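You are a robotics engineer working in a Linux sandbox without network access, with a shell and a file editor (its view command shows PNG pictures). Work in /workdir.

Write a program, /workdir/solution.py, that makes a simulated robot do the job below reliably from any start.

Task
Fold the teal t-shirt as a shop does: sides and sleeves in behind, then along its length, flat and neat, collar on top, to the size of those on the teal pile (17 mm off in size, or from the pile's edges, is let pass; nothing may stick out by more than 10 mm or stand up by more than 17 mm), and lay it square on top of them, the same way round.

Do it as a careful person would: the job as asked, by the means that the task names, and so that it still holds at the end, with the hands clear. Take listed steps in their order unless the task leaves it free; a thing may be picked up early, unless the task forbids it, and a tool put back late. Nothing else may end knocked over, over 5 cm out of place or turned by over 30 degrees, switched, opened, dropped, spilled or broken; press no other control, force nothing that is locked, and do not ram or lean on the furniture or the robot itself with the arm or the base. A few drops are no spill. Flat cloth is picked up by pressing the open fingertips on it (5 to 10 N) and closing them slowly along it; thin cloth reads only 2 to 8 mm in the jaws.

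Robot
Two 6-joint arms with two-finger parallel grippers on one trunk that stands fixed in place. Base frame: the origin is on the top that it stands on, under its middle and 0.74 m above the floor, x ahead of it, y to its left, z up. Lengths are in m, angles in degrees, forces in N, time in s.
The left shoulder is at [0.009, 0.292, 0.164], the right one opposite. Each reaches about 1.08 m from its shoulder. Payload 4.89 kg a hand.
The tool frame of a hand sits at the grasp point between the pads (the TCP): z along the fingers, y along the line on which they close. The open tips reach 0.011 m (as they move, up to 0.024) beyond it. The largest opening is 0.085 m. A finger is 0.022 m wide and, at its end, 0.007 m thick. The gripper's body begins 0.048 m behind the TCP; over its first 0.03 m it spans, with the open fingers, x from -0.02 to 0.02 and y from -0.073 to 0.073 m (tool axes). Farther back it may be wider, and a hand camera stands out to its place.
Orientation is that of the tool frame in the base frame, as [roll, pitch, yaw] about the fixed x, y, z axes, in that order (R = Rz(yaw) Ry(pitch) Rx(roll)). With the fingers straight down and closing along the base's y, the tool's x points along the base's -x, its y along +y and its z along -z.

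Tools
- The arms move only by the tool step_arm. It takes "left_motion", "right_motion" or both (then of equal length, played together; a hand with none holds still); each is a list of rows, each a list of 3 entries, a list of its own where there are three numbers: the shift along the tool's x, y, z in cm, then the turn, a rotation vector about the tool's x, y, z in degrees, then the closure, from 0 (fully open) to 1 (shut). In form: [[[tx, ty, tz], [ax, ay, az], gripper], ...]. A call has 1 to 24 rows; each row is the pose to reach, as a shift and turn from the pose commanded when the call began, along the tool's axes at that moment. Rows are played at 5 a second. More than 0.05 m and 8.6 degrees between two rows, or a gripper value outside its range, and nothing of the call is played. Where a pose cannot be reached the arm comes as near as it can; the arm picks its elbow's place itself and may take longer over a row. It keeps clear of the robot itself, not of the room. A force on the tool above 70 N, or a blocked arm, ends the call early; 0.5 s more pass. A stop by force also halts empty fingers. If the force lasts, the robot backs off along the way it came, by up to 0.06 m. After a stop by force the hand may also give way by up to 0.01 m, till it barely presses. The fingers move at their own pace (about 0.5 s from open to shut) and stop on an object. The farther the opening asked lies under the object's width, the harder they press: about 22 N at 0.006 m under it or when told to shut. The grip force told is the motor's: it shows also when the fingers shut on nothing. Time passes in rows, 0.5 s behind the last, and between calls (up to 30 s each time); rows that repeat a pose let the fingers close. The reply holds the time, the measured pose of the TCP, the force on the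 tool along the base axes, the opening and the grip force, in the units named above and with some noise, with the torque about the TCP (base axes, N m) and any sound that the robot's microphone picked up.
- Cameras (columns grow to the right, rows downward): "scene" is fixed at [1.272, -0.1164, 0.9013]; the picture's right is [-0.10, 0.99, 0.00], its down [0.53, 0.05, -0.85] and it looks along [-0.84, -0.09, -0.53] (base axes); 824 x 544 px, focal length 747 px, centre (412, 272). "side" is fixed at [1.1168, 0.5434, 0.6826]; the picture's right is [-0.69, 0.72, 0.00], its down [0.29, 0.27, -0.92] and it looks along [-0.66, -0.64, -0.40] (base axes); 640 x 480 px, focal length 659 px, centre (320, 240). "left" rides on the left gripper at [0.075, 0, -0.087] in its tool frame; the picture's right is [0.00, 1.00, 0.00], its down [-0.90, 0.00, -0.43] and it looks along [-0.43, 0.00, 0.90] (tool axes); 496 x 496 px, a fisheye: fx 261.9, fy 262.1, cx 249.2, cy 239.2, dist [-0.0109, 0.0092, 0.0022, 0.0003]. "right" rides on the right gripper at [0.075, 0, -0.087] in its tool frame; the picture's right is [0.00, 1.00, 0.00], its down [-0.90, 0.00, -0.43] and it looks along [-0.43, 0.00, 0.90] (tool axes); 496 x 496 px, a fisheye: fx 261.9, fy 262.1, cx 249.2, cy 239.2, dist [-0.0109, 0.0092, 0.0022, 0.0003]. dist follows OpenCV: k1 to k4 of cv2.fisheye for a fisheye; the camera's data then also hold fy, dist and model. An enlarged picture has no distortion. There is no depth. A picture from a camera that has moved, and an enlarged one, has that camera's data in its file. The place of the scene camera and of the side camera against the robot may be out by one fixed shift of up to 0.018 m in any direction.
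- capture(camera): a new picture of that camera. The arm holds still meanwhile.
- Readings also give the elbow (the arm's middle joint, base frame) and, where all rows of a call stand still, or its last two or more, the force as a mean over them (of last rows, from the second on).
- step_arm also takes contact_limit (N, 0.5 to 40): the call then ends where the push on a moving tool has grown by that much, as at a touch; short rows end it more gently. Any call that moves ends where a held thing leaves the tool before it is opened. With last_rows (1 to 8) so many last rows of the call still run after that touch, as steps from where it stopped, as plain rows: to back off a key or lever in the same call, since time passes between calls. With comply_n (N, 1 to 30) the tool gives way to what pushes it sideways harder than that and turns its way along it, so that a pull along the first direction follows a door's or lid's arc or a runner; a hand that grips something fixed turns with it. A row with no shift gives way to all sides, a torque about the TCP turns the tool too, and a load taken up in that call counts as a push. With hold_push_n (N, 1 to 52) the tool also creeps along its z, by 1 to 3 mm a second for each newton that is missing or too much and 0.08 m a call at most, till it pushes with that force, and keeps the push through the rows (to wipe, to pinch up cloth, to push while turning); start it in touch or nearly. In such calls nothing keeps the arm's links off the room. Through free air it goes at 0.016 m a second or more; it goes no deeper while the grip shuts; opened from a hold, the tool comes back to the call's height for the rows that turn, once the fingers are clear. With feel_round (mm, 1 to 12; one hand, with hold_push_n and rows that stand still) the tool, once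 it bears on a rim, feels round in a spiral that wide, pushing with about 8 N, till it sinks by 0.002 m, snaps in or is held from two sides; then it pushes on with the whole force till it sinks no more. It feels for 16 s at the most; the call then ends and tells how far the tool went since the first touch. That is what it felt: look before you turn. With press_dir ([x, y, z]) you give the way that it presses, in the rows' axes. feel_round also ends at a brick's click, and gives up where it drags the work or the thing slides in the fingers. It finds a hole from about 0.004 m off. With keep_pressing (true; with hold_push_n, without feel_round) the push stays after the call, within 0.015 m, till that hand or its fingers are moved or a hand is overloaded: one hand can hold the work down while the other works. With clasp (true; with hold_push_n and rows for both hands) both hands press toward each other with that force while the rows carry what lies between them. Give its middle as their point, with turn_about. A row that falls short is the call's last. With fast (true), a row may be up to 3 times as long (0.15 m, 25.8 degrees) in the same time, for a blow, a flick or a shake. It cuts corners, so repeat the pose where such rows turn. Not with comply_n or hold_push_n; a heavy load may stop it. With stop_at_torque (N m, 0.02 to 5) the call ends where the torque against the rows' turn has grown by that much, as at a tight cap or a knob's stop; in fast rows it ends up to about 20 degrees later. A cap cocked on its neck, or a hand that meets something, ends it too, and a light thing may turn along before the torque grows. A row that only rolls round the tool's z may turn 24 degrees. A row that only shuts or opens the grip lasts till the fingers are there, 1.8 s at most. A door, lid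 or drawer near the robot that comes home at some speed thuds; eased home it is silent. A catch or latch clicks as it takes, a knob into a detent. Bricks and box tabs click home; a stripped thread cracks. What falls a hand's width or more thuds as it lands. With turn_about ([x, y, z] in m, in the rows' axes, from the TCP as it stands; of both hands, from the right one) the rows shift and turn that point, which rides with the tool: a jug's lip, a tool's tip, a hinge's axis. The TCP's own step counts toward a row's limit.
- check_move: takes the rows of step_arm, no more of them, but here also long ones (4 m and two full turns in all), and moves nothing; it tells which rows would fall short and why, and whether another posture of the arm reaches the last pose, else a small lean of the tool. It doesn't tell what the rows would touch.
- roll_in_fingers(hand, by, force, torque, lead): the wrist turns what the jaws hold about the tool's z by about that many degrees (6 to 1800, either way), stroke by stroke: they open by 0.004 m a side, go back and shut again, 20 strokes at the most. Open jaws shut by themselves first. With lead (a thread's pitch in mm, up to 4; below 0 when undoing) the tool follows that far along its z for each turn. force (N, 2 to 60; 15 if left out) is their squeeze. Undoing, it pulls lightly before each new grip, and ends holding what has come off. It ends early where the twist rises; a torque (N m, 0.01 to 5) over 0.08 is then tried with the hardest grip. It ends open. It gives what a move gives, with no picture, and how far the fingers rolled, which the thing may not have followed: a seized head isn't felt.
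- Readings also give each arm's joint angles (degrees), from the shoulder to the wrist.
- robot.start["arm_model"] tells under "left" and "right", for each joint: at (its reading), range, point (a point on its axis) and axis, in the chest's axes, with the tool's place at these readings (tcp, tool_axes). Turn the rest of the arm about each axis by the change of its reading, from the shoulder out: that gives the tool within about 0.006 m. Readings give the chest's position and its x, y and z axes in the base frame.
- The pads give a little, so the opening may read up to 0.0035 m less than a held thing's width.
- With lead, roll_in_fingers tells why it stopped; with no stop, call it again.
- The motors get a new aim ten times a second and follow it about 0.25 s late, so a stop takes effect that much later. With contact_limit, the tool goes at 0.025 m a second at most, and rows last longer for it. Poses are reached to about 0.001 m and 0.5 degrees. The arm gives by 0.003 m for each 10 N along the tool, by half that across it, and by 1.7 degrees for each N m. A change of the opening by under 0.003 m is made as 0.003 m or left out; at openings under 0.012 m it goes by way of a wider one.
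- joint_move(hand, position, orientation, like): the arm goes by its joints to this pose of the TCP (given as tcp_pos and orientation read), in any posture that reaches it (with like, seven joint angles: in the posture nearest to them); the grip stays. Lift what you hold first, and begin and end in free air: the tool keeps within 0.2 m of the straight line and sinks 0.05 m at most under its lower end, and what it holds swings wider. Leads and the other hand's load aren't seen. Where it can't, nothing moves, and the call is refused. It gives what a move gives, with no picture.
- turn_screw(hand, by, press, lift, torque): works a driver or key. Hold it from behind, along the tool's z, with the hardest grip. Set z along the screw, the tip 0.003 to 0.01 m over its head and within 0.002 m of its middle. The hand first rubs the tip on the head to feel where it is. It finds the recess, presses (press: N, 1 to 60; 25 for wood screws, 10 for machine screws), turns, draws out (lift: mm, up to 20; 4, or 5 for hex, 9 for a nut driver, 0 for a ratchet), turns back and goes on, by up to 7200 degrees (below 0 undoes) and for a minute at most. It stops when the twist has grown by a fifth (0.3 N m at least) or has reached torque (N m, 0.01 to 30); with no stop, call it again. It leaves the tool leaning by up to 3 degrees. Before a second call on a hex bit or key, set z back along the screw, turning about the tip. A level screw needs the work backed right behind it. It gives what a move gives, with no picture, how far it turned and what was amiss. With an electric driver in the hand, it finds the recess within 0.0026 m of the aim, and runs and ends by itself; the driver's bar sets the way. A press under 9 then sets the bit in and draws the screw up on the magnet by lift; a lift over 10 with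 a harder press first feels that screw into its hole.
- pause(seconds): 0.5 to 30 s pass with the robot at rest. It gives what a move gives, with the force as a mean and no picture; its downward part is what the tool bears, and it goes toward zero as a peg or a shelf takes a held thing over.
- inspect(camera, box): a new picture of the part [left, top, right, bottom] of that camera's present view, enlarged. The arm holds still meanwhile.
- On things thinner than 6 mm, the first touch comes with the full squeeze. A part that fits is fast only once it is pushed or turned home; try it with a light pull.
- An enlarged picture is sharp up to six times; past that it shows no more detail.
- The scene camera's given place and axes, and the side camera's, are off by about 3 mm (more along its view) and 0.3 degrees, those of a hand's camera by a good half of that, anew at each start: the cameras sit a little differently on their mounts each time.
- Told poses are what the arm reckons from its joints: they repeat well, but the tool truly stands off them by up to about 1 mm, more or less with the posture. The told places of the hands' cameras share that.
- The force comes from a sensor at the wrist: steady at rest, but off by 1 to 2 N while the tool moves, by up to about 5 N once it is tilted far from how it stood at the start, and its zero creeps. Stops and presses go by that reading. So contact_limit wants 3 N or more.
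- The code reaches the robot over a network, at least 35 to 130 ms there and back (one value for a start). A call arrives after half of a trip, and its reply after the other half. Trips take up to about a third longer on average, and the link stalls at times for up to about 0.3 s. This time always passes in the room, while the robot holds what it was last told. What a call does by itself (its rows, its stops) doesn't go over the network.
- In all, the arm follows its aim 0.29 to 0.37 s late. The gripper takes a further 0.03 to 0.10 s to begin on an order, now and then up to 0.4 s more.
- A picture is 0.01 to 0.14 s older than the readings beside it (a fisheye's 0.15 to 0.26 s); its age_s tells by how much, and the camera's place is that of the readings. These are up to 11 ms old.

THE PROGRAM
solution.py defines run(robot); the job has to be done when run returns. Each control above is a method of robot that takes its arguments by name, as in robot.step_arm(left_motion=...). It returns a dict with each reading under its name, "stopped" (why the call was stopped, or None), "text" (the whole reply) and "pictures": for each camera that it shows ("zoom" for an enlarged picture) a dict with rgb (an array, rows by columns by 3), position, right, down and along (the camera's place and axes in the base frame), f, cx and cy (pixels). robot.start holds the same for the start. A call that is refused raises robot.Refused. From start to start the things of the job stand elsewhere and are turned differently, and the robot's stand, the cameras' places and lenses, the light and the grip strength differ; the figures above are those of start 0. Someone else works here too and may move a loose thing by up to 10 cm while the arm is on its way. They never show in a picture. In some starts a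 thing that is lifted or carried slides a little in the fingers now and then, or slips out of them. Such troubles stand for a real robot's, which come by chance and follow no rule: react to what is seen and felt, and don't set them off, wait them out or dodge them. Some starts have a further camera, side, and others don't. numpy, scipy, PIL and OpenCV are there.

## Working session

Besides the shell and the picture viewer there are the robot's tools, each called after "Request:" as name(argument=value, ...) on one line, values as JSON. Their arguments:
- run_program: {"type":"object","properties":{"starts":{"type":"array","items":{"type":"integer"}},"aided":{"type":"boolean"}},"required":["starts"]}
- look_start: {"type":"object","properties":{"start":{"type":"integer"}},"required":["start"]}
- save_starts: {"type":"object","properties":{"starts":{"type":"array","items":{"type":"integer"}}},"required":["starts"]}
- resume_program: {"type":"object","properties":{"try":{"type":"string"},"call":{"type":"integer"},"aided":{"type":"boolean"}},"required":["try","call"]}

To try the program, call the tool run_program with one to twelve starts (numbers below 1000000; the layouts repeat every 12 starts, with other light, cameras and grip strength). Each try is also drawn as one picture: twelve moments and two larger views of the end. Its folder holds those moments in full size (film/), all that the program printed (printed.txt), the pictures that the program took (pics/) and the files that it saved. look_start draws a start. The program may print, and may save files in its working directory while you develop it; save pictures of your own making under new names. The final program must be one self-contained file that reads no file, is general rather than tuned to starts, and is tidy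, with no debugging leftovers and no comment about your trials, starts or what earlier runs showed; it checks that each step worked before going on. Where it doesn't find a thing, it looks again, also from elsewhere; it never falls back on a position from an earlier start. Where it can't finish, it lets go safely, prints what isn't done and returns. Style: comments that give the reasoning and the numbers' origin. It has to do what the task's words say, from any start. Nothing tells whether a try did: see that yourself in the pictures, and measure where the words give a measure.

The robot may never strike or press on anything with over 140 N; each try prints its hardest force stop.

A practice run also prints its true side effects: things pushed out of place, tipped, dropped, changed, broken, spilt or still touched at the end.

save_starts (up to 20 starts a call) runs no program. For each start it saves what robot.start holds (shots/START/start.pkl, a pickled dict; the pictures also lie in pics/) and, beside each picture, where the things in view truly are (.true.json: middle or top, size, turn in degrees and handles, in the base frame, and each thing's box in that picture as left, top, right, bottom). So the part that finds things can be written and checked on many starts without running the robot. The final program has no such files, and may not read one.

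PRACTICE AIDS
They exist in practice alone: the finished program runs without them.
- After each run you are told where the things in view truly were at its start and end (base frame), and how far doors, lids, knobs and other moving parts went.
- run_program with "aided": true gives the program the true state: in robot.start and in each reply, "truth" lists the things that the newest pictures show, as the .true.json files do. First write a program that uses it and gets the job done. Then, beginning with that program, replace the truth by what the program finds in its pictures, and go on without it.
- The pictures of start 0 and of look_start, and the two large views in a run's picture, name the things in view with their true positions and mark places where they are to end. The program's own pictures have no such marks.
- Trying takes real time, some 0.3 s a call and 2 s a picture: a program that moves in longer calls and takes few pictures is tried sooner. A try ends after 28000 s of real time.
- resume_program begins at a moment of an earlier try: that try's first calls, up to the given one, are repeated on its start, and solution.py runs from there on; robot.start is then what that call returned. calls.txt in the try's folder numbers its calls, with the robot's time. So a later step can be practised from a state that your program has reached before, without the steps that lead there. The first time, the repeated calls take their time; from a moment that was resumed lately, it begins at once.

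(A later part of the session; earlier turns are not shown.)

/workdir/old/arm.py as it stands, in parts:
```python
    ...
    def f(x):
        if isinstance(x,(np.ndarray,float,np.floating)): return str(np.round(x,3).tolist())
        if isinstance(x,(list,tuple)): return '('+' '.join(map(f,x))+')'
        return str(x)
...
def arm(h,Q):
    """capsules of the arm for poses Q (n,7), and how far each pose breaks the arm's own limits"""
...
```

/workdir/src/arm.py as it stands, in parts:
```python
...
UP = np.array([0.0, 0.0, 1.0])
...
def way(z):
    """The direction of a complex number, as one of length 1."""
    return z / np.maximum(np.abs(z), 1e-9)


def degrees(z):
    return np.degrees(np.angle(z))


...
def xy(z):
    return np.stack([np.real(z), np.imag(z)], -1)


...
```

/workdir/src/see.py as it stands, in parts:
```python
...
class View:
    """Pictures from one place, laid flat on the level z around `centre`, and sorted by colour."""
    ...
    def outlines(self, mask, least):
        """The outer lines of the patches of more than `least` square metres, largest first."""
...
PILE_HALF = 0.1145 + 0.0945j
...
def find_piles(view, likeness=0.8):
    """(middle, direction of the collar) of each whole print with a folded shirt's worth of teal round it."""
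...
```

Request:
run_program(starts=[1020,1021,1022,1023,1024,1025,1026,1027,1028,1029,1030,1031])

```text
start 1020: the program ran to its end; ended at 424 s after 234 calls; force stops 0; side effects: none; picture: runs/054_start1020/film.png
truly, at the start (base frame, m): teal t-shirt middle [0.191, -0.082, 0.032], its own corners (two of the hem, then the upper outer ends) [[0.268, -0.042, 0.002], [0.2, -0.083, 0.002], [0.115, -0.002, 0.001], [0.268, -0.136, 0.001]], the middle of its top edge [0.097, -0.083, 0.002], 21% lying open; folded teal t-shirt middle [0.38, -0.281, 0.031], turned 90.0 degrees; folded teal t-shirt middle [0.37, -0.284, 0.01], turned 87.0 degrees
truly, at the end (base frame, m): teal t-shirt middle [0.4, -0.282, 0.053], its own corners (two of the hem, then the upper outer ends) [[0.306, -0.306, 0.054], [0.322, -0.252, 0.05], [0.371, -0.316, 0.049], [0.405, -0.26, 0.06]], the middle of its top edge [0.28, -0.274, 0.043], 27% lying open; folded teal t-shirt middle [0.382, -0.279, 0.031], turned 89.0 degrees; folded teal t-shirt middle [0.372, -0.28, 0.01], turned 86.0 degrees

start 1021: the program ran to its end; ended at 1666 s after 921 calls; force stops 0; side effects: none; picture: runs/054_start1021/film.png
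truly, at the start (base frame, m): teal t-shirt middle [0.229, -0.058, 0.032], its own corners (two of the hem, then the upper outer ends) [[0.301, -0.009, 0.002], [0.238, -0.058, 0.002], [0.144, 0.012, 0.001], [0.312, -0.102, 0.001]], the middle of its top edge [0.136, -0.07, 0.002], 20% lying open; folded teal t-shirt middle [0.381, -0.301, 0.031], turned 95.0 degrees; folded teal t-shirt middle [0.369, -0.308, 0.01], turned 92.0 degrees
truly, at the end (base frame, m): teal t-shirt middle [0.399, -0.297, 0.053], its own corners (two of the hem, then the upper outer ends) [[0.312, -0.327, 0.052], [0.324, -0.286, 0.048], [0.367, -0.327, 0.053], [0.402, -0.289, 0.05]], the middle of its top edge [0.281, -0.312, 0.043], 28% lying open; folded teal t-shirt middle [0.38, -0.3, 0.031], turned 92.0 degrees; folded teal t-shirt middle [0.371, -0.304, 0.01], turned 89.0 degrees

start 1022: the program ran to its end; ended at 1730 s after 937 calls; force stops 0; side effects: none; picture: runs/054_start1022/film.png
truly, at the start (base frame, m): teal t-shirt middle [0.245, -0.008, 0.032], its own corners (two of the hem, then the upper outer ends) [[0.332, -0.01, 0.002], [0.253, -0.013, 0.002], [0.217, 0.098, 0.001], [0.287, -0.092, 0.001]], the middle of its top edge [0.163, 0.037, 0.002], 21% lying open; folded teal t-shirt middle [0.304, -0.369, 0.031], turned 90.0 degrees; folded teal t-shirt middle [0.294, -0.372, 0.01], turned 88.0 degrees
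truly, at the end (base frame, m): teal t-shirt middle [0.319, -0.366, 0.053], its own corners (two of the hem, then the upper outer ends) [[0.234, -0.395, 0.051], [0.248, -0.344, 0.051], [0.347, -0.384, 0.048], [0.277, -0.313, 0.06]], the middle of its top edge [0.198, -0.358, 0.043], 30% lying open; folded teal t-shirt middle [0.31, -0.37, 0.031], turned 87.0 degrees; folded teal t-shirt middle [0.301, -0.37, 0.01], turned 84.0 degrees

start 1023: the program ran to its end; ended at 810 s after 469 calls; force stops 0; side effects: none; picture: runs/054_start1023/film.png
truly, at the start (base frame, m): teal t-shirt middle [0.238, -0.172, 0.032], its own corners (two of the hem, then the upper outer ends) [[0.325, -0.182, 0.002], [0.245, -0.178, 0.002], [0.221, -0.063, 0.001], [0.272, -0.259, 0.001]], the middle of its top edge [0.16, -0.119, 0.002], 21% lying open; folded teal t-shirt middle [0.363, -0.465, 0.031], turned 88.0 degrees; folded teal t-shirt middle [0.353, -0.466, 0.01], turned 85.0 degrees
truly, at the end (base frame, m): teal t-shirt middle [0.381, -0.468, 0.053], its own corners (two of the hem, then the upper outer ends) [[0.294, -0.487, 0.052], [0.296, -0.441, 0.051], [0.371, -0.508, 0.057], [0.367, -0.423, 0.054]], the middle of its top edge [0.266, -0.454, 0.043], 27% lying open; folded teal t-shirt middle [0.367, -0.467, 0.031], turned 83.0 degrees; folded teal t-shirt middle [0.357, -0.463, 0.01], turned 80.0 degrees

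start 1024: the program ran to its end; ended at 366 s after 203 calls; force stops 0; side effects: none; picture: runs/054_start1024/film.png
truly, at the start (base frame, m): teal t-shirt middle [0.284, 0.384, 0.032], its own corners (two of the hem, then the upper outer ends) [[0.202, 0.357, 0.002], [0.276, 0.386, 0.002], [0.346, 0.292, 0.001], [0.218, 0.449, 0.001]], the middle of its top edge [0.377, 0.368, 0.002], 20% lying open; folded teal t-shirt middle [0.252, 0.621, 0.031], turned -94.0 degrees; folded teal t-shirt middle [0.262, 0.62, 0.01], turned -96.0 degrees
truly, at the end (base frame, m): teal t-shirt middle [0.239, 0.627, 0.053], its own corners (two of the hem, then the upper outer ends) [[0.324, 0.641, 0.051], [0.319, 0.603, 0.052], [0.253, 0.647, 0.052], [0.263, 0.572, 0.059]], the middle of its top edge [0.357, 0.61, 0.043], 28% lying open; folded teal t-shirt middle [0.254, 0.621, 0.031], turned -99.0 degrees; folded teal t-shirt middle [0.264, 0.618, 0.01], turned -102.0 degrees

start 1025: the program ran to its end; ended at 3595 s after 1983 calls; force stops 0; side effects: none; picture: runs/054_start1025/film.png
truly, at the start (base frame, m): teal t-shirt middle [0.15, -0.22, 0.032], its own corners (two of the hem, then the upper outer ends) [[0.235, -0.235, 0.002], [0.156, -0.226, 0.002], [0.139, -0.11, 0.001], [0.178, -0.309, 0.001]], the middle of its top edge [0.075, -0.163, 0.002], 21% lying open; folded teal t-shirt middle [0.315, -0.534, 0.031], turned 83.0 degrees; folded teal t-shirt middle [0.305, -0.53, 0.01], turned 80.0 degrees
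truly, at the end (base frame, m): teal t-shirt middle [0.331, -0.529, 0.054], its own corners (two of the hem, then the upper outer ends) [[0.242, -0.542, 0.049], [0.248, -0.479, 0.057], [0.303, -0.569, 0.051], [0.322, -0.529, 0.058]], the middle of its top edge [0.217, -0.503, 0.043], 28% lying open; folded teal t-shirt middle [0.315, -0.534, 0.031], turned 77.0 degrees; folded teal t-shirt middle [0.308, -0.534, 0.01], turned 74.0 degrees

start 1026: the program ran to its end; ended at 433 s after 247 calls; force stops 0; side effects: none; picture: runs/054_start1026/film.png
truly, at the start (base frame, m): teal t-shirt middle [0.19, -0.072, 0.032], its own corners (two of the hem, then the upper outer ends) [[0.272, -0.044, 0.002], [0.198, -0.075, 0.001], [0.126, 0.018, 0.001], [0.257, -0.136, 0.001]], the middle of its top edge [0.097, -0.059, 0.002], 20% lying open; folded teal t-shirt middle [0.277, -0.248, 0.031], turned 119.0 degrees; folded teal t-shirt middle [0.271, -0.252, 0.01], turned 116.0 degrees
truly, at the end (base frame, m): teal t-shirt middle [0.293, -0.239, 0.053], its own corners (two of the hem, then the upper outer ends) [[0.234, -0.303, 0.054], [0.197, -0.244, 0.051], [0.255, -0.261, 0.047], [0.284, -0.227, 0.051]], the middle of its top edge [0.193, -0.298, 0.043], 29% lying open; folded teal t-shirt middle [0.278, -0.249, 0.031], turned 119.0 degrees; folded teal t-shirt middle [0.272, -0.253, 0.01], turned 117.0 degrees

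start 1027: the program ran to its end; ended at 2465 s after 1432 calls; force stops 0; side effects: none; picture: runs/054_start1027/film.png
truly, at the start (base frame, m): teal t-shirt middle [0.311, 0.309, 0.032], its own corners (two of the hem, then the upper outer ends) [[0.224, 0.303, 0.002], [0.303, 0.314, 0.002], [0.349, 0.206, 0.001], [0.261, 0.389, 0.001]], the middle of its top edge [0.397, 0.273, 0.002], 20% lying open; folded teal t-shirt middle [0.264, 0.654, 0.031], turned -84.0 degrees; folded teal t-shirt middle [0.276, 0.663, 0.01], turned -87.0 degrees
truly, at the end (base frame, m): teal t-shirt middle [0.253, 0.653, 0.053], its own corners (two of the hem, then the upper outer ends) [[0.337, 0.688, 0.051], [0.344, 0.612, 0.048], [0.288, 0.675, 0.049], [0.262, 0.637, 0.062]], the middle of its top edge [0.375, 0.651, 0.046], 28% lying open; folded teal t-shirt middle [0.27, 0.658, 0.031], turned -89.0 degrees; folded teal t-shirt middle [0.282, 0.66, 0.01], turned -97.0 degrees

start 1028: the program ran to its end; ended at 1373 s after 773 calls; force stops 0; side effects: none; picture: runs/054_start1028/film.png
truly, at the start (base frame, m): teal t-shirt middle [0.225, -0.084, 0.032], its own corners (two of the hem, then the upper outer ends) [[0.309, -0.065, 0.002], [0.233, -0.087, 0.002], [0.172, 0.013, 0.001], [0.285, -0.155, 0.001]], the middle of its top edge [0.134, -0.059, 0.002], 21% lying open; folded teal t-shirt middle [0.377, -0.329, 0.031], turned 82.0 degrees; folded teal t-shirt middle [0.367, -0.325, 0.01], turned 80.0 degrees
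truly, at the end (base frame, m): teal t-shirt middle [0.386, -0.326, 0.053], its own corners (two of the hem, then the upper outer ends) [[0.303, -0.344, 0.05], [0.323, -0.304, 0.048], [0.374, -0.357, 0.052], [0.369, -0.275, 0.055]], the middle of its top edge [0.266, -0.306, 0.043], 29% lying open; folded teal t-shirt middle [0.375, -0.328, 0.031], turned 79.0 degrees; folded teal t-shirt middle [0.365, -0.326, 0.01], turned 76.0 degrees

start 1029: the program ran to its end; ended at 644 s after 349 calls; force stops 0; side effects: none; picture: runs/054_start1029/film.png
truly, at the start (base frame, m): teal t-shirt middle [0.232, 0.043, 0.032], its own corners (two of the hem, then the upper outer ends) [[0.149, 0.018, 0.002], [0.223, 0.047, 0.002], [0.292, -0.049, 0.001], [0.166, 0.109, 0.001]], the middle of its top edge [0.324, 0.027, 0.002], 21% lying open; folded teal t-shirt middle [0.214, 0.226, 0.031], turned -74.0 degrees; folded teal t-shirt middle [0.223, 0.238, 0.01], turned -77.0 degrees
truly, at the end (base frame, m): teal t-shirt middle [0.197, 0.219, 0.054], its own corners (two of the hem, then the upper outer ends) [[0.269, 0.281, 0.055], [0.29, 0.223, 0.052], [0.212, 0.202, 0.048], [0.208, 0.192, 0.058]], the middle of its top edge [0.314, 0.25, 0.043], 27% lying open; folded teal t-shirt middle [0.217, 0.232, 0.031], turned -66.0 degrees; folded teal t-shirt middle [0.224, 0.238, 0.01], turned -69.0 degrees

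start 1030: the program ran to its end; ended at 927 s after 496 calls; force stops 0; side effects: none; picture: runs/054_start1030/film.png
truly, at the start (base frame, m): teal t-shirt middle [0.296, -0.044, 0.032], its own corners (two of the hem, then the upper outer ends) [[0.382, -0.032, 0.002], [0.304, -0.047, 0.002], [0.251, 0.057, 0.001], [0.35, -0.12, 0.001]], the middle of its top edge [0.207, -0.012, 0.002], 21% lying open; folded teal t-shirt middle [0.284, -0.27, 0.031], turned 107.0 degrees; folded teal t-shirt middle [0.275, -0.282, 0.01], turned 104.0 degrees
truly, at the end (base frame, m): teal t-shirt middle [0.299, -0.262, 0.053], its own corners (two of the hem, then the upper outer ends) [[0.216, -0.305, 0.052], [0.199, -0.242, 0.051], [0.287, -0.305, 0.051], [0.297, -0.246, 0.05]], the middle of its top edge [0.189, -0.29, 0.043], 28% lying open; folded teal t-shirt middle [0.279, -0.269, 0.031], turned 103.0 degrees; folded teal t-shirt middle [0.269, -0.281, 0.01], turned 101.0 degrees

start 1031: the program ran to its end; ended at 1396 s after 766 calls; force stops 0; side effects: none; picture: runs/054_start1031/film.png
truly, at the start (base frame, m): teal t-shirt middle [0.242, -0.009, 0.032], its own corners (two of the hem, then the upper outer ends) [[0.327, -0.03, 0.002], [0.248, -0.016, 0.002], [0.238, 0.101, 0.001], [0.265, -0.1, 0.001]], the middle of its top edge [0.171, 0.052, 0.002], 20% lying open; folded teal t-shirt middle [0.379, -0.338, 0.031], turned 80.0 degrees; folded teal t-shirt middle [0.37, -0.336, 0.01], turned 77.0 degrees
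truly, at the end (base frame, m): teal t-shirt middle [0.393, -0.335, 0.053], its own corners (two of the hem, then the upper outer ends) [[0.317, -0.349, 0.051], [0.312, -0.295, 0.053], [0.375, -0.382, 0.051], [0.365, -0.282, 0.055]], the middle of its top edge [0.277, -0.301, 0.043], 28% lying open; folded teal t-shirt middle [0.384, -0.337, 0.031], turned 76.0 degrees; folded teal t-shirt middle [0.375, -0.336, 0.01], turned 73.0 degrees
```

```bash
cd /workdir; cat runs/054_start10*/printed.txt; cat dev/measure.py; cat dev/lev.py; cat dev/stick.py; cat dev/zooms.py; ls runs/054_start1021/pics | head -20; sed -n 1,12p runs/054_start1021/calls.txt; nproc
```

```text
"""usage: measure.py TAG start:x,y,yaw ...  (true top pile shirt at the end) -> tmp/a.png and numbers"""
import sys,glob,json,os
exec(open('/workdir/src/arm.py').read()); exec(open('/workdir/src/see.py').read())
def load(f):
    p=json.load(open(f)); p['rgb']=cv2.imread(f[:-4]+'png')[:,:,::-1].copy(); p['position']=np.array(p['position']); return p
tag=sys.argv[1]; tops=[]; sides=[]
for a in sys.argv[2:]:
    n,v=a.split(':'); x,y,yaw=map(float,v.split(',')); m,r=complex(x,y),heading(yaw+90)
    fs=sorted(glob.glob(f'/workdir/runs/{tag}_start{n}/pics/*.json'),key=lambda f:int(os.path.basename(f).split('_')[0]))
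    P=[load(f) for f in fs[-2:]]
    fr=np.array([[*xy(r),0],[*xy(1j*r),0],UP]); Q=[{**p,'position':fr@(p['position']-np.r_[xy(m),0]),**{k:fr@p[k] for k in('right','down','along')}} for p in P]
    V=View(P,0.058,m,0.24+0.24j); line=(V.outlines(V.cloth,0.01)[0]-m)/r
    over=np.array([xy(line).max(0),-xy(line).min(0)])-xy(PILE_HALF)
    W=View(Q,0.058,0j,0.145+0.125j,0.0007); im=np.ascontiguousarray(W.rgb[:,:,::-1]); cv2.polylines(im,[W.cells(PILE_BOX)],True,(0,0,255),1); cv2.putText(im,n,(4,16),0,0.6,(0,0,255),2); tops.append(im)
    h=None
    for i in range(len(fs)-1,0,-1):
        j=json.load(open(fs[i]))
        if 'zoom' in fs[i] and j['position'][2]<0.1:
            P=[load(fs[i-1]),load(fs[i])]; e=P[0]['position']; t=way(complex(*P[0]['along'][:2])); c=complex(*e[:2])+0.332*t
            fr=np.array([UP,[*xy(1j*t),0],[*xy(-t),0]])
            S=View([{**p,'position':fr@(p['position']-np.r_[xy(c),0]),**{k:fr@p[k] for k in('right','down','along')}} for p in P],0.0,0.03+0j,0.1+0.15j,0.0006)
            h=S.outlines(S.pale_teal,0.005)[0].real.max(); s=np.ascontiguousarray(S.rgb[:,:,::-1]); k=S.cells(np.array([0.08+0j]))[0,1]; cv2.line(s,(0,k),(999,k),(0,0,255),1)
            sides.append(cv2.resize(s[30:270],(im.shape[1],int(240*im.shape[1]/s.shape[1])),interpolation=cv2.INTER_AREA)); break
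    print(n,'collar %+.3f fold %+.3f sides %+.3f %+.3f  size %+.3f %+.3f  height %.3f'%(over[0,0],over[1,0],over[0,1],over[1,1],*over.sum(0),h))
T=[np.vstack(p) for p in zip(tops,sides)]
T+=[0*T[0]]*(-len(T)%4)
cv2.imwrite('/workdir/tmp/a.png',np.vstack([np.hstack(T[i:i+4]) for i in range(0,len(T),4)]))
import sys,glob,json,os,re
exec(open('/workdir/src/arm.py').read()); exec(open('/workdir/src/see.py').read())
def load(f):
    p=json.load(open(f)); p['rgb']=cv2.imread(f[:-4]+'png')[:,:,::-1].copy(); p['position']=np.array(p['position']); return p
ims=[]
for d in sorted(sum((glob.glob(p) for p in sys.argv[1:]),[])):
    fs=sorted(glob.glob(d+'/pics/*.json'),key=lambda f:int(os.path.basename(f).split('_')[0])); fs=[f for f in fs if 'true' not in f]
    tr=[l.split()[2] for l in open(d+'/log.txt') if l.startswith('HEIGHT')] if os.path.exists(d+'/log.txt') else []
    k=0
    for i in range(1,len(fs)):
        if 'zoom' not in fs[i]: continue
        j=json.load(open(fs[i]))
        if j['position'][2]<0.1:
            P=[load(fs[i-1]),load(fs[i])]; e=P[0]['position']; t=way(complex(*P[0]['along'][:2])); c=complex(*e[:2])+0.332*t
            fr=np.array([UP,[*xy(1j*t),0],[*xy(-t),0]])
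            S=View([{**p,'position':fr@(p['position']-np.r_[xy(c),0]),**{k:fr@p[k] for k in('right','down','along')}} for p in P],0.0,0.03+0j,0.1+0.15j,0.0006)
            level=cv2.GaussianBlur(S.rgb.astype(np.float32),(0,0),0.8)+2; w=np.log(level[...,0]/level[...,2])
            wall=w[(S.grid.real>0.085)&(S.grid.real<0.095)&(np.abs(S.grid.imag)<0.08)]
            h0=S.outlines(S.pale_teal,0.005)[0].real.max()
            mid=np.abs(S.grid.imag)<0.07; m=mid&(S.rgb>1.08*np.percentile(S.rgb[mid&(np.abs(S.grid.real-0.095)<0.005)],98,axis=0))[...,:2].any(-1)&(S.grid.real<0.09)
            m=S.pale_teal|m
            L=S.outlines(m,0.005)[0]
            print(d[5:],'%.3f %.3f'%(h0,L.real.max()),tr[k] if k<len(tr) else '','wall %.2f..%.2f'%(np.median(wall),wall.max())); k+=1
            s=np.ascontiguousarray(S.rgb[:,:,::-1]); cv2.polylines(s,[S.cells(L)],True,(0,0,255),1); ims.append(s[50:150,50:450])
ims+=[0*ims[0]]*(-len(ims)%4)
cv2.imwrite('/workdir/tmp/a.png',np.vstack([np.hstack(ims[i:i+4]) for i in range(0,len(ims),4)]))
import sys,glob,json,os,re
exec(open('/workdir/src/arm.py').read()); exec(open('/workdir/src/see.py').read())
def load(f):
    p=json.load(open(f)); p['rgb']=cv2.imread(f[:-4]+'png')[:,:,::-1].copy(); p['position']=np.array(p['position']); return p
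K={}
for a in "1008:0.385,-0.281,89 1009:0.385,-0.298,97 1010:0.305,-0.368,87 1011:0.365,-0.466,86 1012:0.256,0.621,-96 1013:0.316,-0.532,79 1014:0.28,-0.248,118 1015:0.269,0.652,-87 1016:0.374,-0.327,78 1017:0.22,0.226,-73 1018:0.291,-0.273,110 1019:0.375,-0.337,76".split():
    n,v=a.split(':'); x,y,yaw=map(float,v.split(',')); K['runs/044_start'+n]=complex(x,y),heading(yaw+90)
for d in sorted(glob.glob('runs/043*')):
    l=[l for l in open(d+'/log.txt') if l.startswith('pile')][-1].split(); K[d]=complex(l[1]),heading(float(l[2]))
ims=[]
for d,(m,r) in K.items():
    fs=sorted((f for f in glob.glob(d+'/pics/*.json') if 'true' not in f),key=lambda f:int(os.path.basename(f).split('_')[0]))
    i=max(i for i,f in enumerate(fs) if 'zoom' in f and abs(json.load(open(f))['position'][2]-0.411)<0.012 and json.load(open(f))['along'][2]<-0.8)
    P=[load(f) for f in fs[i-1:i+1]]
    V=View(P,0.058,m,0.24+0.24j); L=(V.outlines(V.cloth,0.01)[0]-m)/r; line=xy(L)
    over=np.array([line.max(0),-line.min(0)])-xy(PILE_HALF)
    out=[(L/o).real.max()-np.median((L/o).real[(L/o).real>0.07]) for o in(1j,-1j,-1)]
    for o,h in((1j,0.09),(-1j,0.09),(-1,0.07)):
        q=L/o; e=q.real[(q.real>0.05)&(np.abs(q.imag)<h)]; out.append(q.real.max()-np.median(e))
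    print(d[9:],'over',np.round(over.ravel()*1e3).astype(int),'stick',np.round(np.array(out)*1e3).astype(int))
    if '043' in d:
        fr=np.array([[*xy(r),0],[*xy(1j*r),0],UP]); Q=[{**p,'position':fr@(p['position']-np.r_[xy(m),0]),**{k:fr@p[k] for k in('right','down','along')}} for p in P]
        W=View(Q,0.058,0j,0.145+0.125j,0.0007); im=np.ascontiguousarray(W.rgb[:,:,::-1]); cv2.polylines(im,[W.cells(PILE_BOX)],True,(0,0,255),1); cv2.putText(im,d[-3:],(4,16),0,0.6,(0,0,255),2); ims.append(im)
cv2.imwrite('/workdir/tmp/a.png',np.vstack([np.hstack(ims[i:i+4]) for i in range(0,len(ims),4)]))
import sys,glob,os,json,cv2,numpy as np
d=sys.argv[1]; fs=sorted(glob.glob(d+'/pics/*_zoom.png'),key=lambda f:int(os.path.basename(f).split('_')[0]))
T={int(l.split()[0]):l.split()[1] for l in open(d+'/calls.txt') if l[0].isdigit()}
ins=[int(l.split()[0]) for l in open(d+'/calls.txt') if 'inspect' in l]
ims=[]
for f,c in zip(fs,ins):
    im=cv2.resize(cv2.imread(f),(200,190),interpolation=cv2.INTER_AREA); cv2.putText(im,f'{c} {T[c]}',(3,14),0,0.5,(0,0,255),1); ims.append(im)
ims+=[0*ims[0]]*(-len(ims)%8)
cv2.imwrite(sys.argv[2] if len(sys.argv)>2 else '/workdir/tmp/a.png',np.vstack([np.hstack(ims[i:i+8]) for i in range(0,len(ims),8)]))
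000_left.json
000_left.png
000_right.json
000_right.png
000_scene.json
000_scene.png
000_side.json
000_side.png
002_left.json
002_left.png
003_right.json
003_right.png
006_right.json
006_right.png
007_zoom.json
007_zoom.png
018_left.json
018_left.png
019_zoom.json
019_zoom.png
1 2.1 s step_arm
2 2.2 s capture
3 2.3 s capture
4 5.5 s step_arm
5 5.6 s capture
6 5.7 s inspect
7 7.0 s step_arm
8 10.8 s step_arm
9 11.7 s step_arm
10 13.4 s step_arm
11 18.7 s step_arm
12 22.6 s step_arm
2
```

```bash
cd /workdir; python3 dev/measure.py 054 1020:0.382,-0.279,89 1021:0.38,-0.3,92 1022:0.31,-0.37,87 1023:0.367,-0.467,83 1024:0.254,0.621,-99 1025:0.315,-0.534,77 1026:0.278,-0.249,119 1027:0.27,0.658,-89 1028:0.375,-0.328,79 1029:0.217,0.232,-66 1030:0.279,-0.269,103 1031:0.384,-0.337,76; cp tmp/a.png tmp/end054.png
cat > dev/why.py <<'E'
import sys,glob,json,os
exec(open('/workdir/src/arm.py').read()); exec(open('/workdir/src/see.py').read())
def load(f):
    p=json.load(open(f)); p['rgb']=cv2.imread(f[:-4]+'png')[:,:,::-1].copy(); p['position']=np.array(p['position']); return p
for d in sorted(sum((glob.glob(p) for p in sys.argv[1:]),[])):
    fs=sorted((f for f in glob.glob(d+'/pics/*.json') if 'true' not in f),key=lambda f:int(os.path.basename(f).split('_')[0]))
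    T={int(l.split()[0]):l.split()[1] for l in open(d+'/calls.txt') if l[0].isdigit()}
    J=[json.load(open(f)) for f in fs]; print(d)
    z=[i for i,f in enumerate(fs) if 'zoom' in f]
    lev=[i for i in z if J[i]['position'][2]<0.1]
    def close(i): return abs(J[i]['position'][2]-0.411)<0.012 and J[i]['along'][2]<-0.8
    def under(i):
        p=np.array(J[i]['position']); a=np.array(J[i]['along']); q=p+a*(0.042-p[2])/a[2]; return complex(*q[:2])
    for i in lev:
        n=int(os.path.basename(fs[i]).split('_')[0])
        P=[load(fs[i-1]),load(fs[i])]; e=P[0]['position']; t=way(complex(*P[0]['along'][:2])); c=complex(*e[:2])+0.332*t
        fr=np.array([UP,[*xy(1j*t),0],[*xy(-t),0]])
        S=View([{**p,'position':fr@(p['position']-np.r_[xy(c),0]),**{k:fr@p[k] for k in('right','down','along')}} for p in P],0.0,0.03+0j,0.1+0.15j,0.0006)
        mid=np.abs(S.grid.imag)<0.07; m=mid&(S.rgb>1.08*np.percentile(S.rgb[mid&(np.abs(S.grid.real-0.095)<0.005)],98,axis=0))[...,:2].any(-1)&(S.grid.real<0.09)
        h0=S.outlines(S.pale_teal,0.005)[0].real.max(); h=S.outlines(S.pale_teal|m,0.005)[0].real.max()
        s='  call %d t %s H %.4f (%.4f)'%(n,T.get(n-1),h,h0)
        k=[q for q in z if q>i][0]
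        if J[k]['position'][2]>0.1 and close(k):
            for q in reversed([q for q in z if q<i and close(q)]):
                pl=find_piles(View([load(fs[q-1]),load(fs[q])],0.039,c,0.24+0.24j))
                if pl: break
            m,r=pl[0]; P=[load(fs[k-1]),load(fs[k])]
            V=View(P,0.058,m,0.24+0.24j); line=(V.outlines(V.cloth,0.01)[0]-m)/r
            pr=find_piles(View(P,0.066,m,0.24+0.24j),0.6)
            over=np.array([xy(line).max(0),-xy(line).min(0)])-xy(PILE_HALF)
            b=[e.max()-np.median(e[e>0.07]) for e in [(line/o).real for o in (1j,-1j,-1)]]
            s+=' collar %+.0f fold %+.0f sides %+.0f %+.0f size %+.0f %+.0f bulge %.0f %.0f %.0f'%tuple(1e3*np.array([over[0,0],over[1,0],over[0,1],over[1,1],*over.sum(0),*b]))
            s+=' print %s'%(('%.3f%+.3fj %.1f'%(((pr[0][0]-m)/r).real,((pr[0][0]-m)/r).imag,degrees(pr[0][1]/r))) if pr else None)
        print(s,flush=True)
E
(python3 dev/why.py 'runs/054_start102[0-5]' > tmp/w1.txt 2>&1 &) ; python3 dev/why.py 'runs/054_start102[6-9]' 'runs/054_start103*' > tmp/w2.txt 2>&1; sleep 8; cat tmp/w1.txt tmp/w2.txt
```

```text
1020 collar -0.001 fold +0.001 sides -0.002 -0.006  size -0.000 -0.008  height 0.077
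1021 collar -0.002 fold +0.001 sides -0.002 -0.001  size -0.001 -0.002  height 0.071
1022 collar +0.007 fold -0.007 sides +0.003 +0.005  size +0.000 +0.008  height 0.077
1023 collar -0.007 fold +0.002 sides -0.002 -0.006  size -0.005 -0.008  height 0.075
1024 collar -0.004 fold +0.006 sides +0.003 -0.007  size +0.002 -0.004  height 0.064
1025 collar -0.004 fold -0.003 sides -0.007 +0.009  size -0.007 +0.001  height 0.073
1026 collar -0.008 fold -0.000 sides -0.000 +0.006  size -0.008 +0.005  height 0.072
1027 collar +0.001 fold +0.002 sides -0.003 +0.006  size +0.002 +0.003  height 0.077
1028 collar +0.010 fold -0.005 sides -0.005 +0.005  size +0.006 -0.000  height 0.069
1029 collar -0.012 fold +0.006 sides -0.008 +0.005  size -0.006 -0.002  height 0.076
1030 collar -0.013 fold +0.003 sides -0.005 +0.009  size -0.009 +0.003  height 0.071
1031 collar +0.008 fold -0.006 sides -0.008 +0.001  size +0.002 -0.007  height 0.066
runs/054_start1020
  call 254 t None H 0.0771 (0.0771) collar -2 fold +2 sides -0 -6 size +0 -6 bulge 4 2 4 print 0.007-0.005j -1.8
runs/054_start1021
  call 239 t 439.1 H 0.0837 (0.0837)
  call 249 t 452.2 H 0.0850 (0.0849) collar -5 fold +3 sides -3 +1 size -2 -2 bulge 6 2 5 print 0.002+0.001j 1.4
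  call 729 t 1310.8 H 0.0742 (0.0730) collar -4 fold +2 sides +1 +4 size -2 +5 bulge 10 4 3 print 0.005-0.011j 3.0
  call 968 t None H 0.0730 (0.0706) collar -3 fold +3 sides -1 -0 size -0 -1 bulge 3 2 2 print 0.003-0.003j 4.4
runs/054_start1022
  call 281 t 520.4 H 0.0874 (0.0874)
  call 291 t 534.7 H 0.0850 (0.0850) collar -9 fold -1 sides -6 +6 size -9 +1 bulge 3 6 5 print 0.005+0.002j -2.6
  call 541 t 991.5 H 0.0682 (0.0682) collar +8 fold -6 sides -12 -7 size +1 -19 bulge 2 1 3 print 0.020-0.006j -0.1
  call 984 t None H 0.0766 (0.0766) collar +10 fold -7 sides -1 +10 size +4 +9 bulge 6 6 3 print 0.021-0.004j -4.2
runs/054_start1023
  call 206 t 359.7 H 0.0730 (0.0730) collar -8 fold +4 sides +4 +3 size -4 +7 bulge 7 6 3 print -0.006-0.016j -0.3
  call 502 t None H 0.0748 (0.0748) collar -5 fold +1 sides -4 -3 size -4 -7 bulge 3 2 3 print 0.004-0.010j 0.8
runs/054_start1024
  call 221 t None H 0.0640 (0.0640) collar -2 fold +1 sides +1 -4 size -1 -3 bulge 1 5 1 print 0.007+0.008j 2.8
runs/054_start1025
  call 193 t 349.5 H 0.0748 (0.0742) collar -4 fold +5 sides -9 +11 size +2 +3 bulge 4 7 4 print -0.000-0.014j 0.3
  call 429 t 785.7 H 0.0808 (0.0807)
  call 439 t 797.5 H 0.0801 (0.0801) collar -13 fold +8 sides -1 +12 size -5 +11 bulge 7 4 3 print -0.004-0.019j -0.7
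  call 711 t 1299.6 H 0.0766 (0.0766) collar -12 fold +7 sides -11 +12 size -5 +1 bulge 2 5 1 print -0.010-0.010j 1.7
  call 1000 t 1822.1 H 0.0766 (0.0760) collar -4 fold +3 sides -11 +12 size -1 +0 bulge 1 3 2 print 0.002-0.022j 1.0
  call 1231 t 2236.0 H 0.0736 (0.0736) collar -2 fold +1 sides -8 +15 size -1 +7 bulge 4 6 2 print 0.004-0.021j -3.6
  call 1471 t 2675.7 H 0.0723 (0.0712) collar -2 fold +1 sides -3 +18 size -1 +15 bulge 7 10 2 print 0.003-0.013j 2.3
  call 2045 t None H 0.0736 (0.0730) collar -6 fold -0 sides -10 +11 size -6 +1 bulge 2 4 2 print 0.005-0.019j 1.2
runs/054_start1026
  call 267 t None H 0.0718 (0.0718) collar -9 fold +3 sides +3 +5 size -7 +8 bulge 4 3 2 print 0.002-0.002j -0.4
runs/054_start1027
  call 208 t 365.6 H 0.0777 (0.0777) collar -7 fold +4 sides -12 +10 size -4 -2 bulge 3 5 3 print -0.007-0.012j 1.3
  call 422 t 726.8 H 0.0682 (0.0682) collar +3 fold -0 sides -6 +12 size +2 +6 bulge 3 6 2 print 0.009-0.001j 0.2
  call 713 t 1211.6 H 0.0748 (0.0748) collar -11 fold +2 sides -5 +9 size -9 +5 bulge 5 7 3 print 0.001-0.019j -1.6
  call 950 t 1609.4 H 0.0766 (0.0766) collar -2 fold -4 sides -0 +10 size -6 +9 bulge 3 9 3 print 0.010-0.007j -3.0
  call 1284 t 2192.4 H 0.0712 (0.0712) collar -6 fold +7 sides -3 +10 size +1 +7 bulge 5 10 8 print -0.001-0.013j -4.3
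  call 1477 t None H 0.0783 (0.0784)
  call 1486 t None H 0.0771 (0.0771) collar -2 fold +3 sides -4 +9 size +1 +4 bulge 4 7 2 print 0.006-0.012j 2.3
runs/054_start1028
  call 180 t 321.9 H 0.0784 (0.0784)
  call 191 t 334.6 H 0.0784 (0.0784) collar -11 fold +15 sides -8 +11 size +4 +3 bulge 4 8 7 print None
  call 815 t None H 0.0694 (0.0694) collar +6 fold +0 sides -5 +5 size +6 -0 bulge 2 3 4 print 0.020-0.003j -0.0
runs/054_start1029
  call 164 t 302.3 H 0.0694 (0.0694) collar +15 fold -4 sides +0 +9 size +11 +10 bulge 3 11 4 print 0.026-0.002j 3.2
  call 376 t None H 0.0760 (0.0760) collar -9 fold +6 sides -4 -1 size -3 -4 bulge 3 3 3 print -0.002-0.010j 1.7
runs/054_start1030
  call 184 t 350.4 H 0.0837 (0.0837)
  call 195 t 366.9 H 0.0842 (0.0843) collar -10 fold +8 sides -11 +5 size -2 -6 bulge 2 3 5 print -0.008-0.002j -1.6
  call 531 t None H 0.0712 (0.0712) collar -11 fold +2 sides +0 +6 size -9 +6 bulge 6 3 2 print -0.001-0.007j -1.5
runs/054_start1031
  call 538 t 972.6 H 0.0795 (0.0795)
  call 548 t 985.3 H 0.0772 (0.0772) collar -10 fold +9 sides -7 +11 size -1 +3 bulge 6 11 9 print -0.017-0.009j 9.1
  call 809 t None H 0.0658 (0.0658) collar +8 fold -4 sides -9 +3 size +4 -7 bulge 1 2 1 print 0.013-0.010j -3.0
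```

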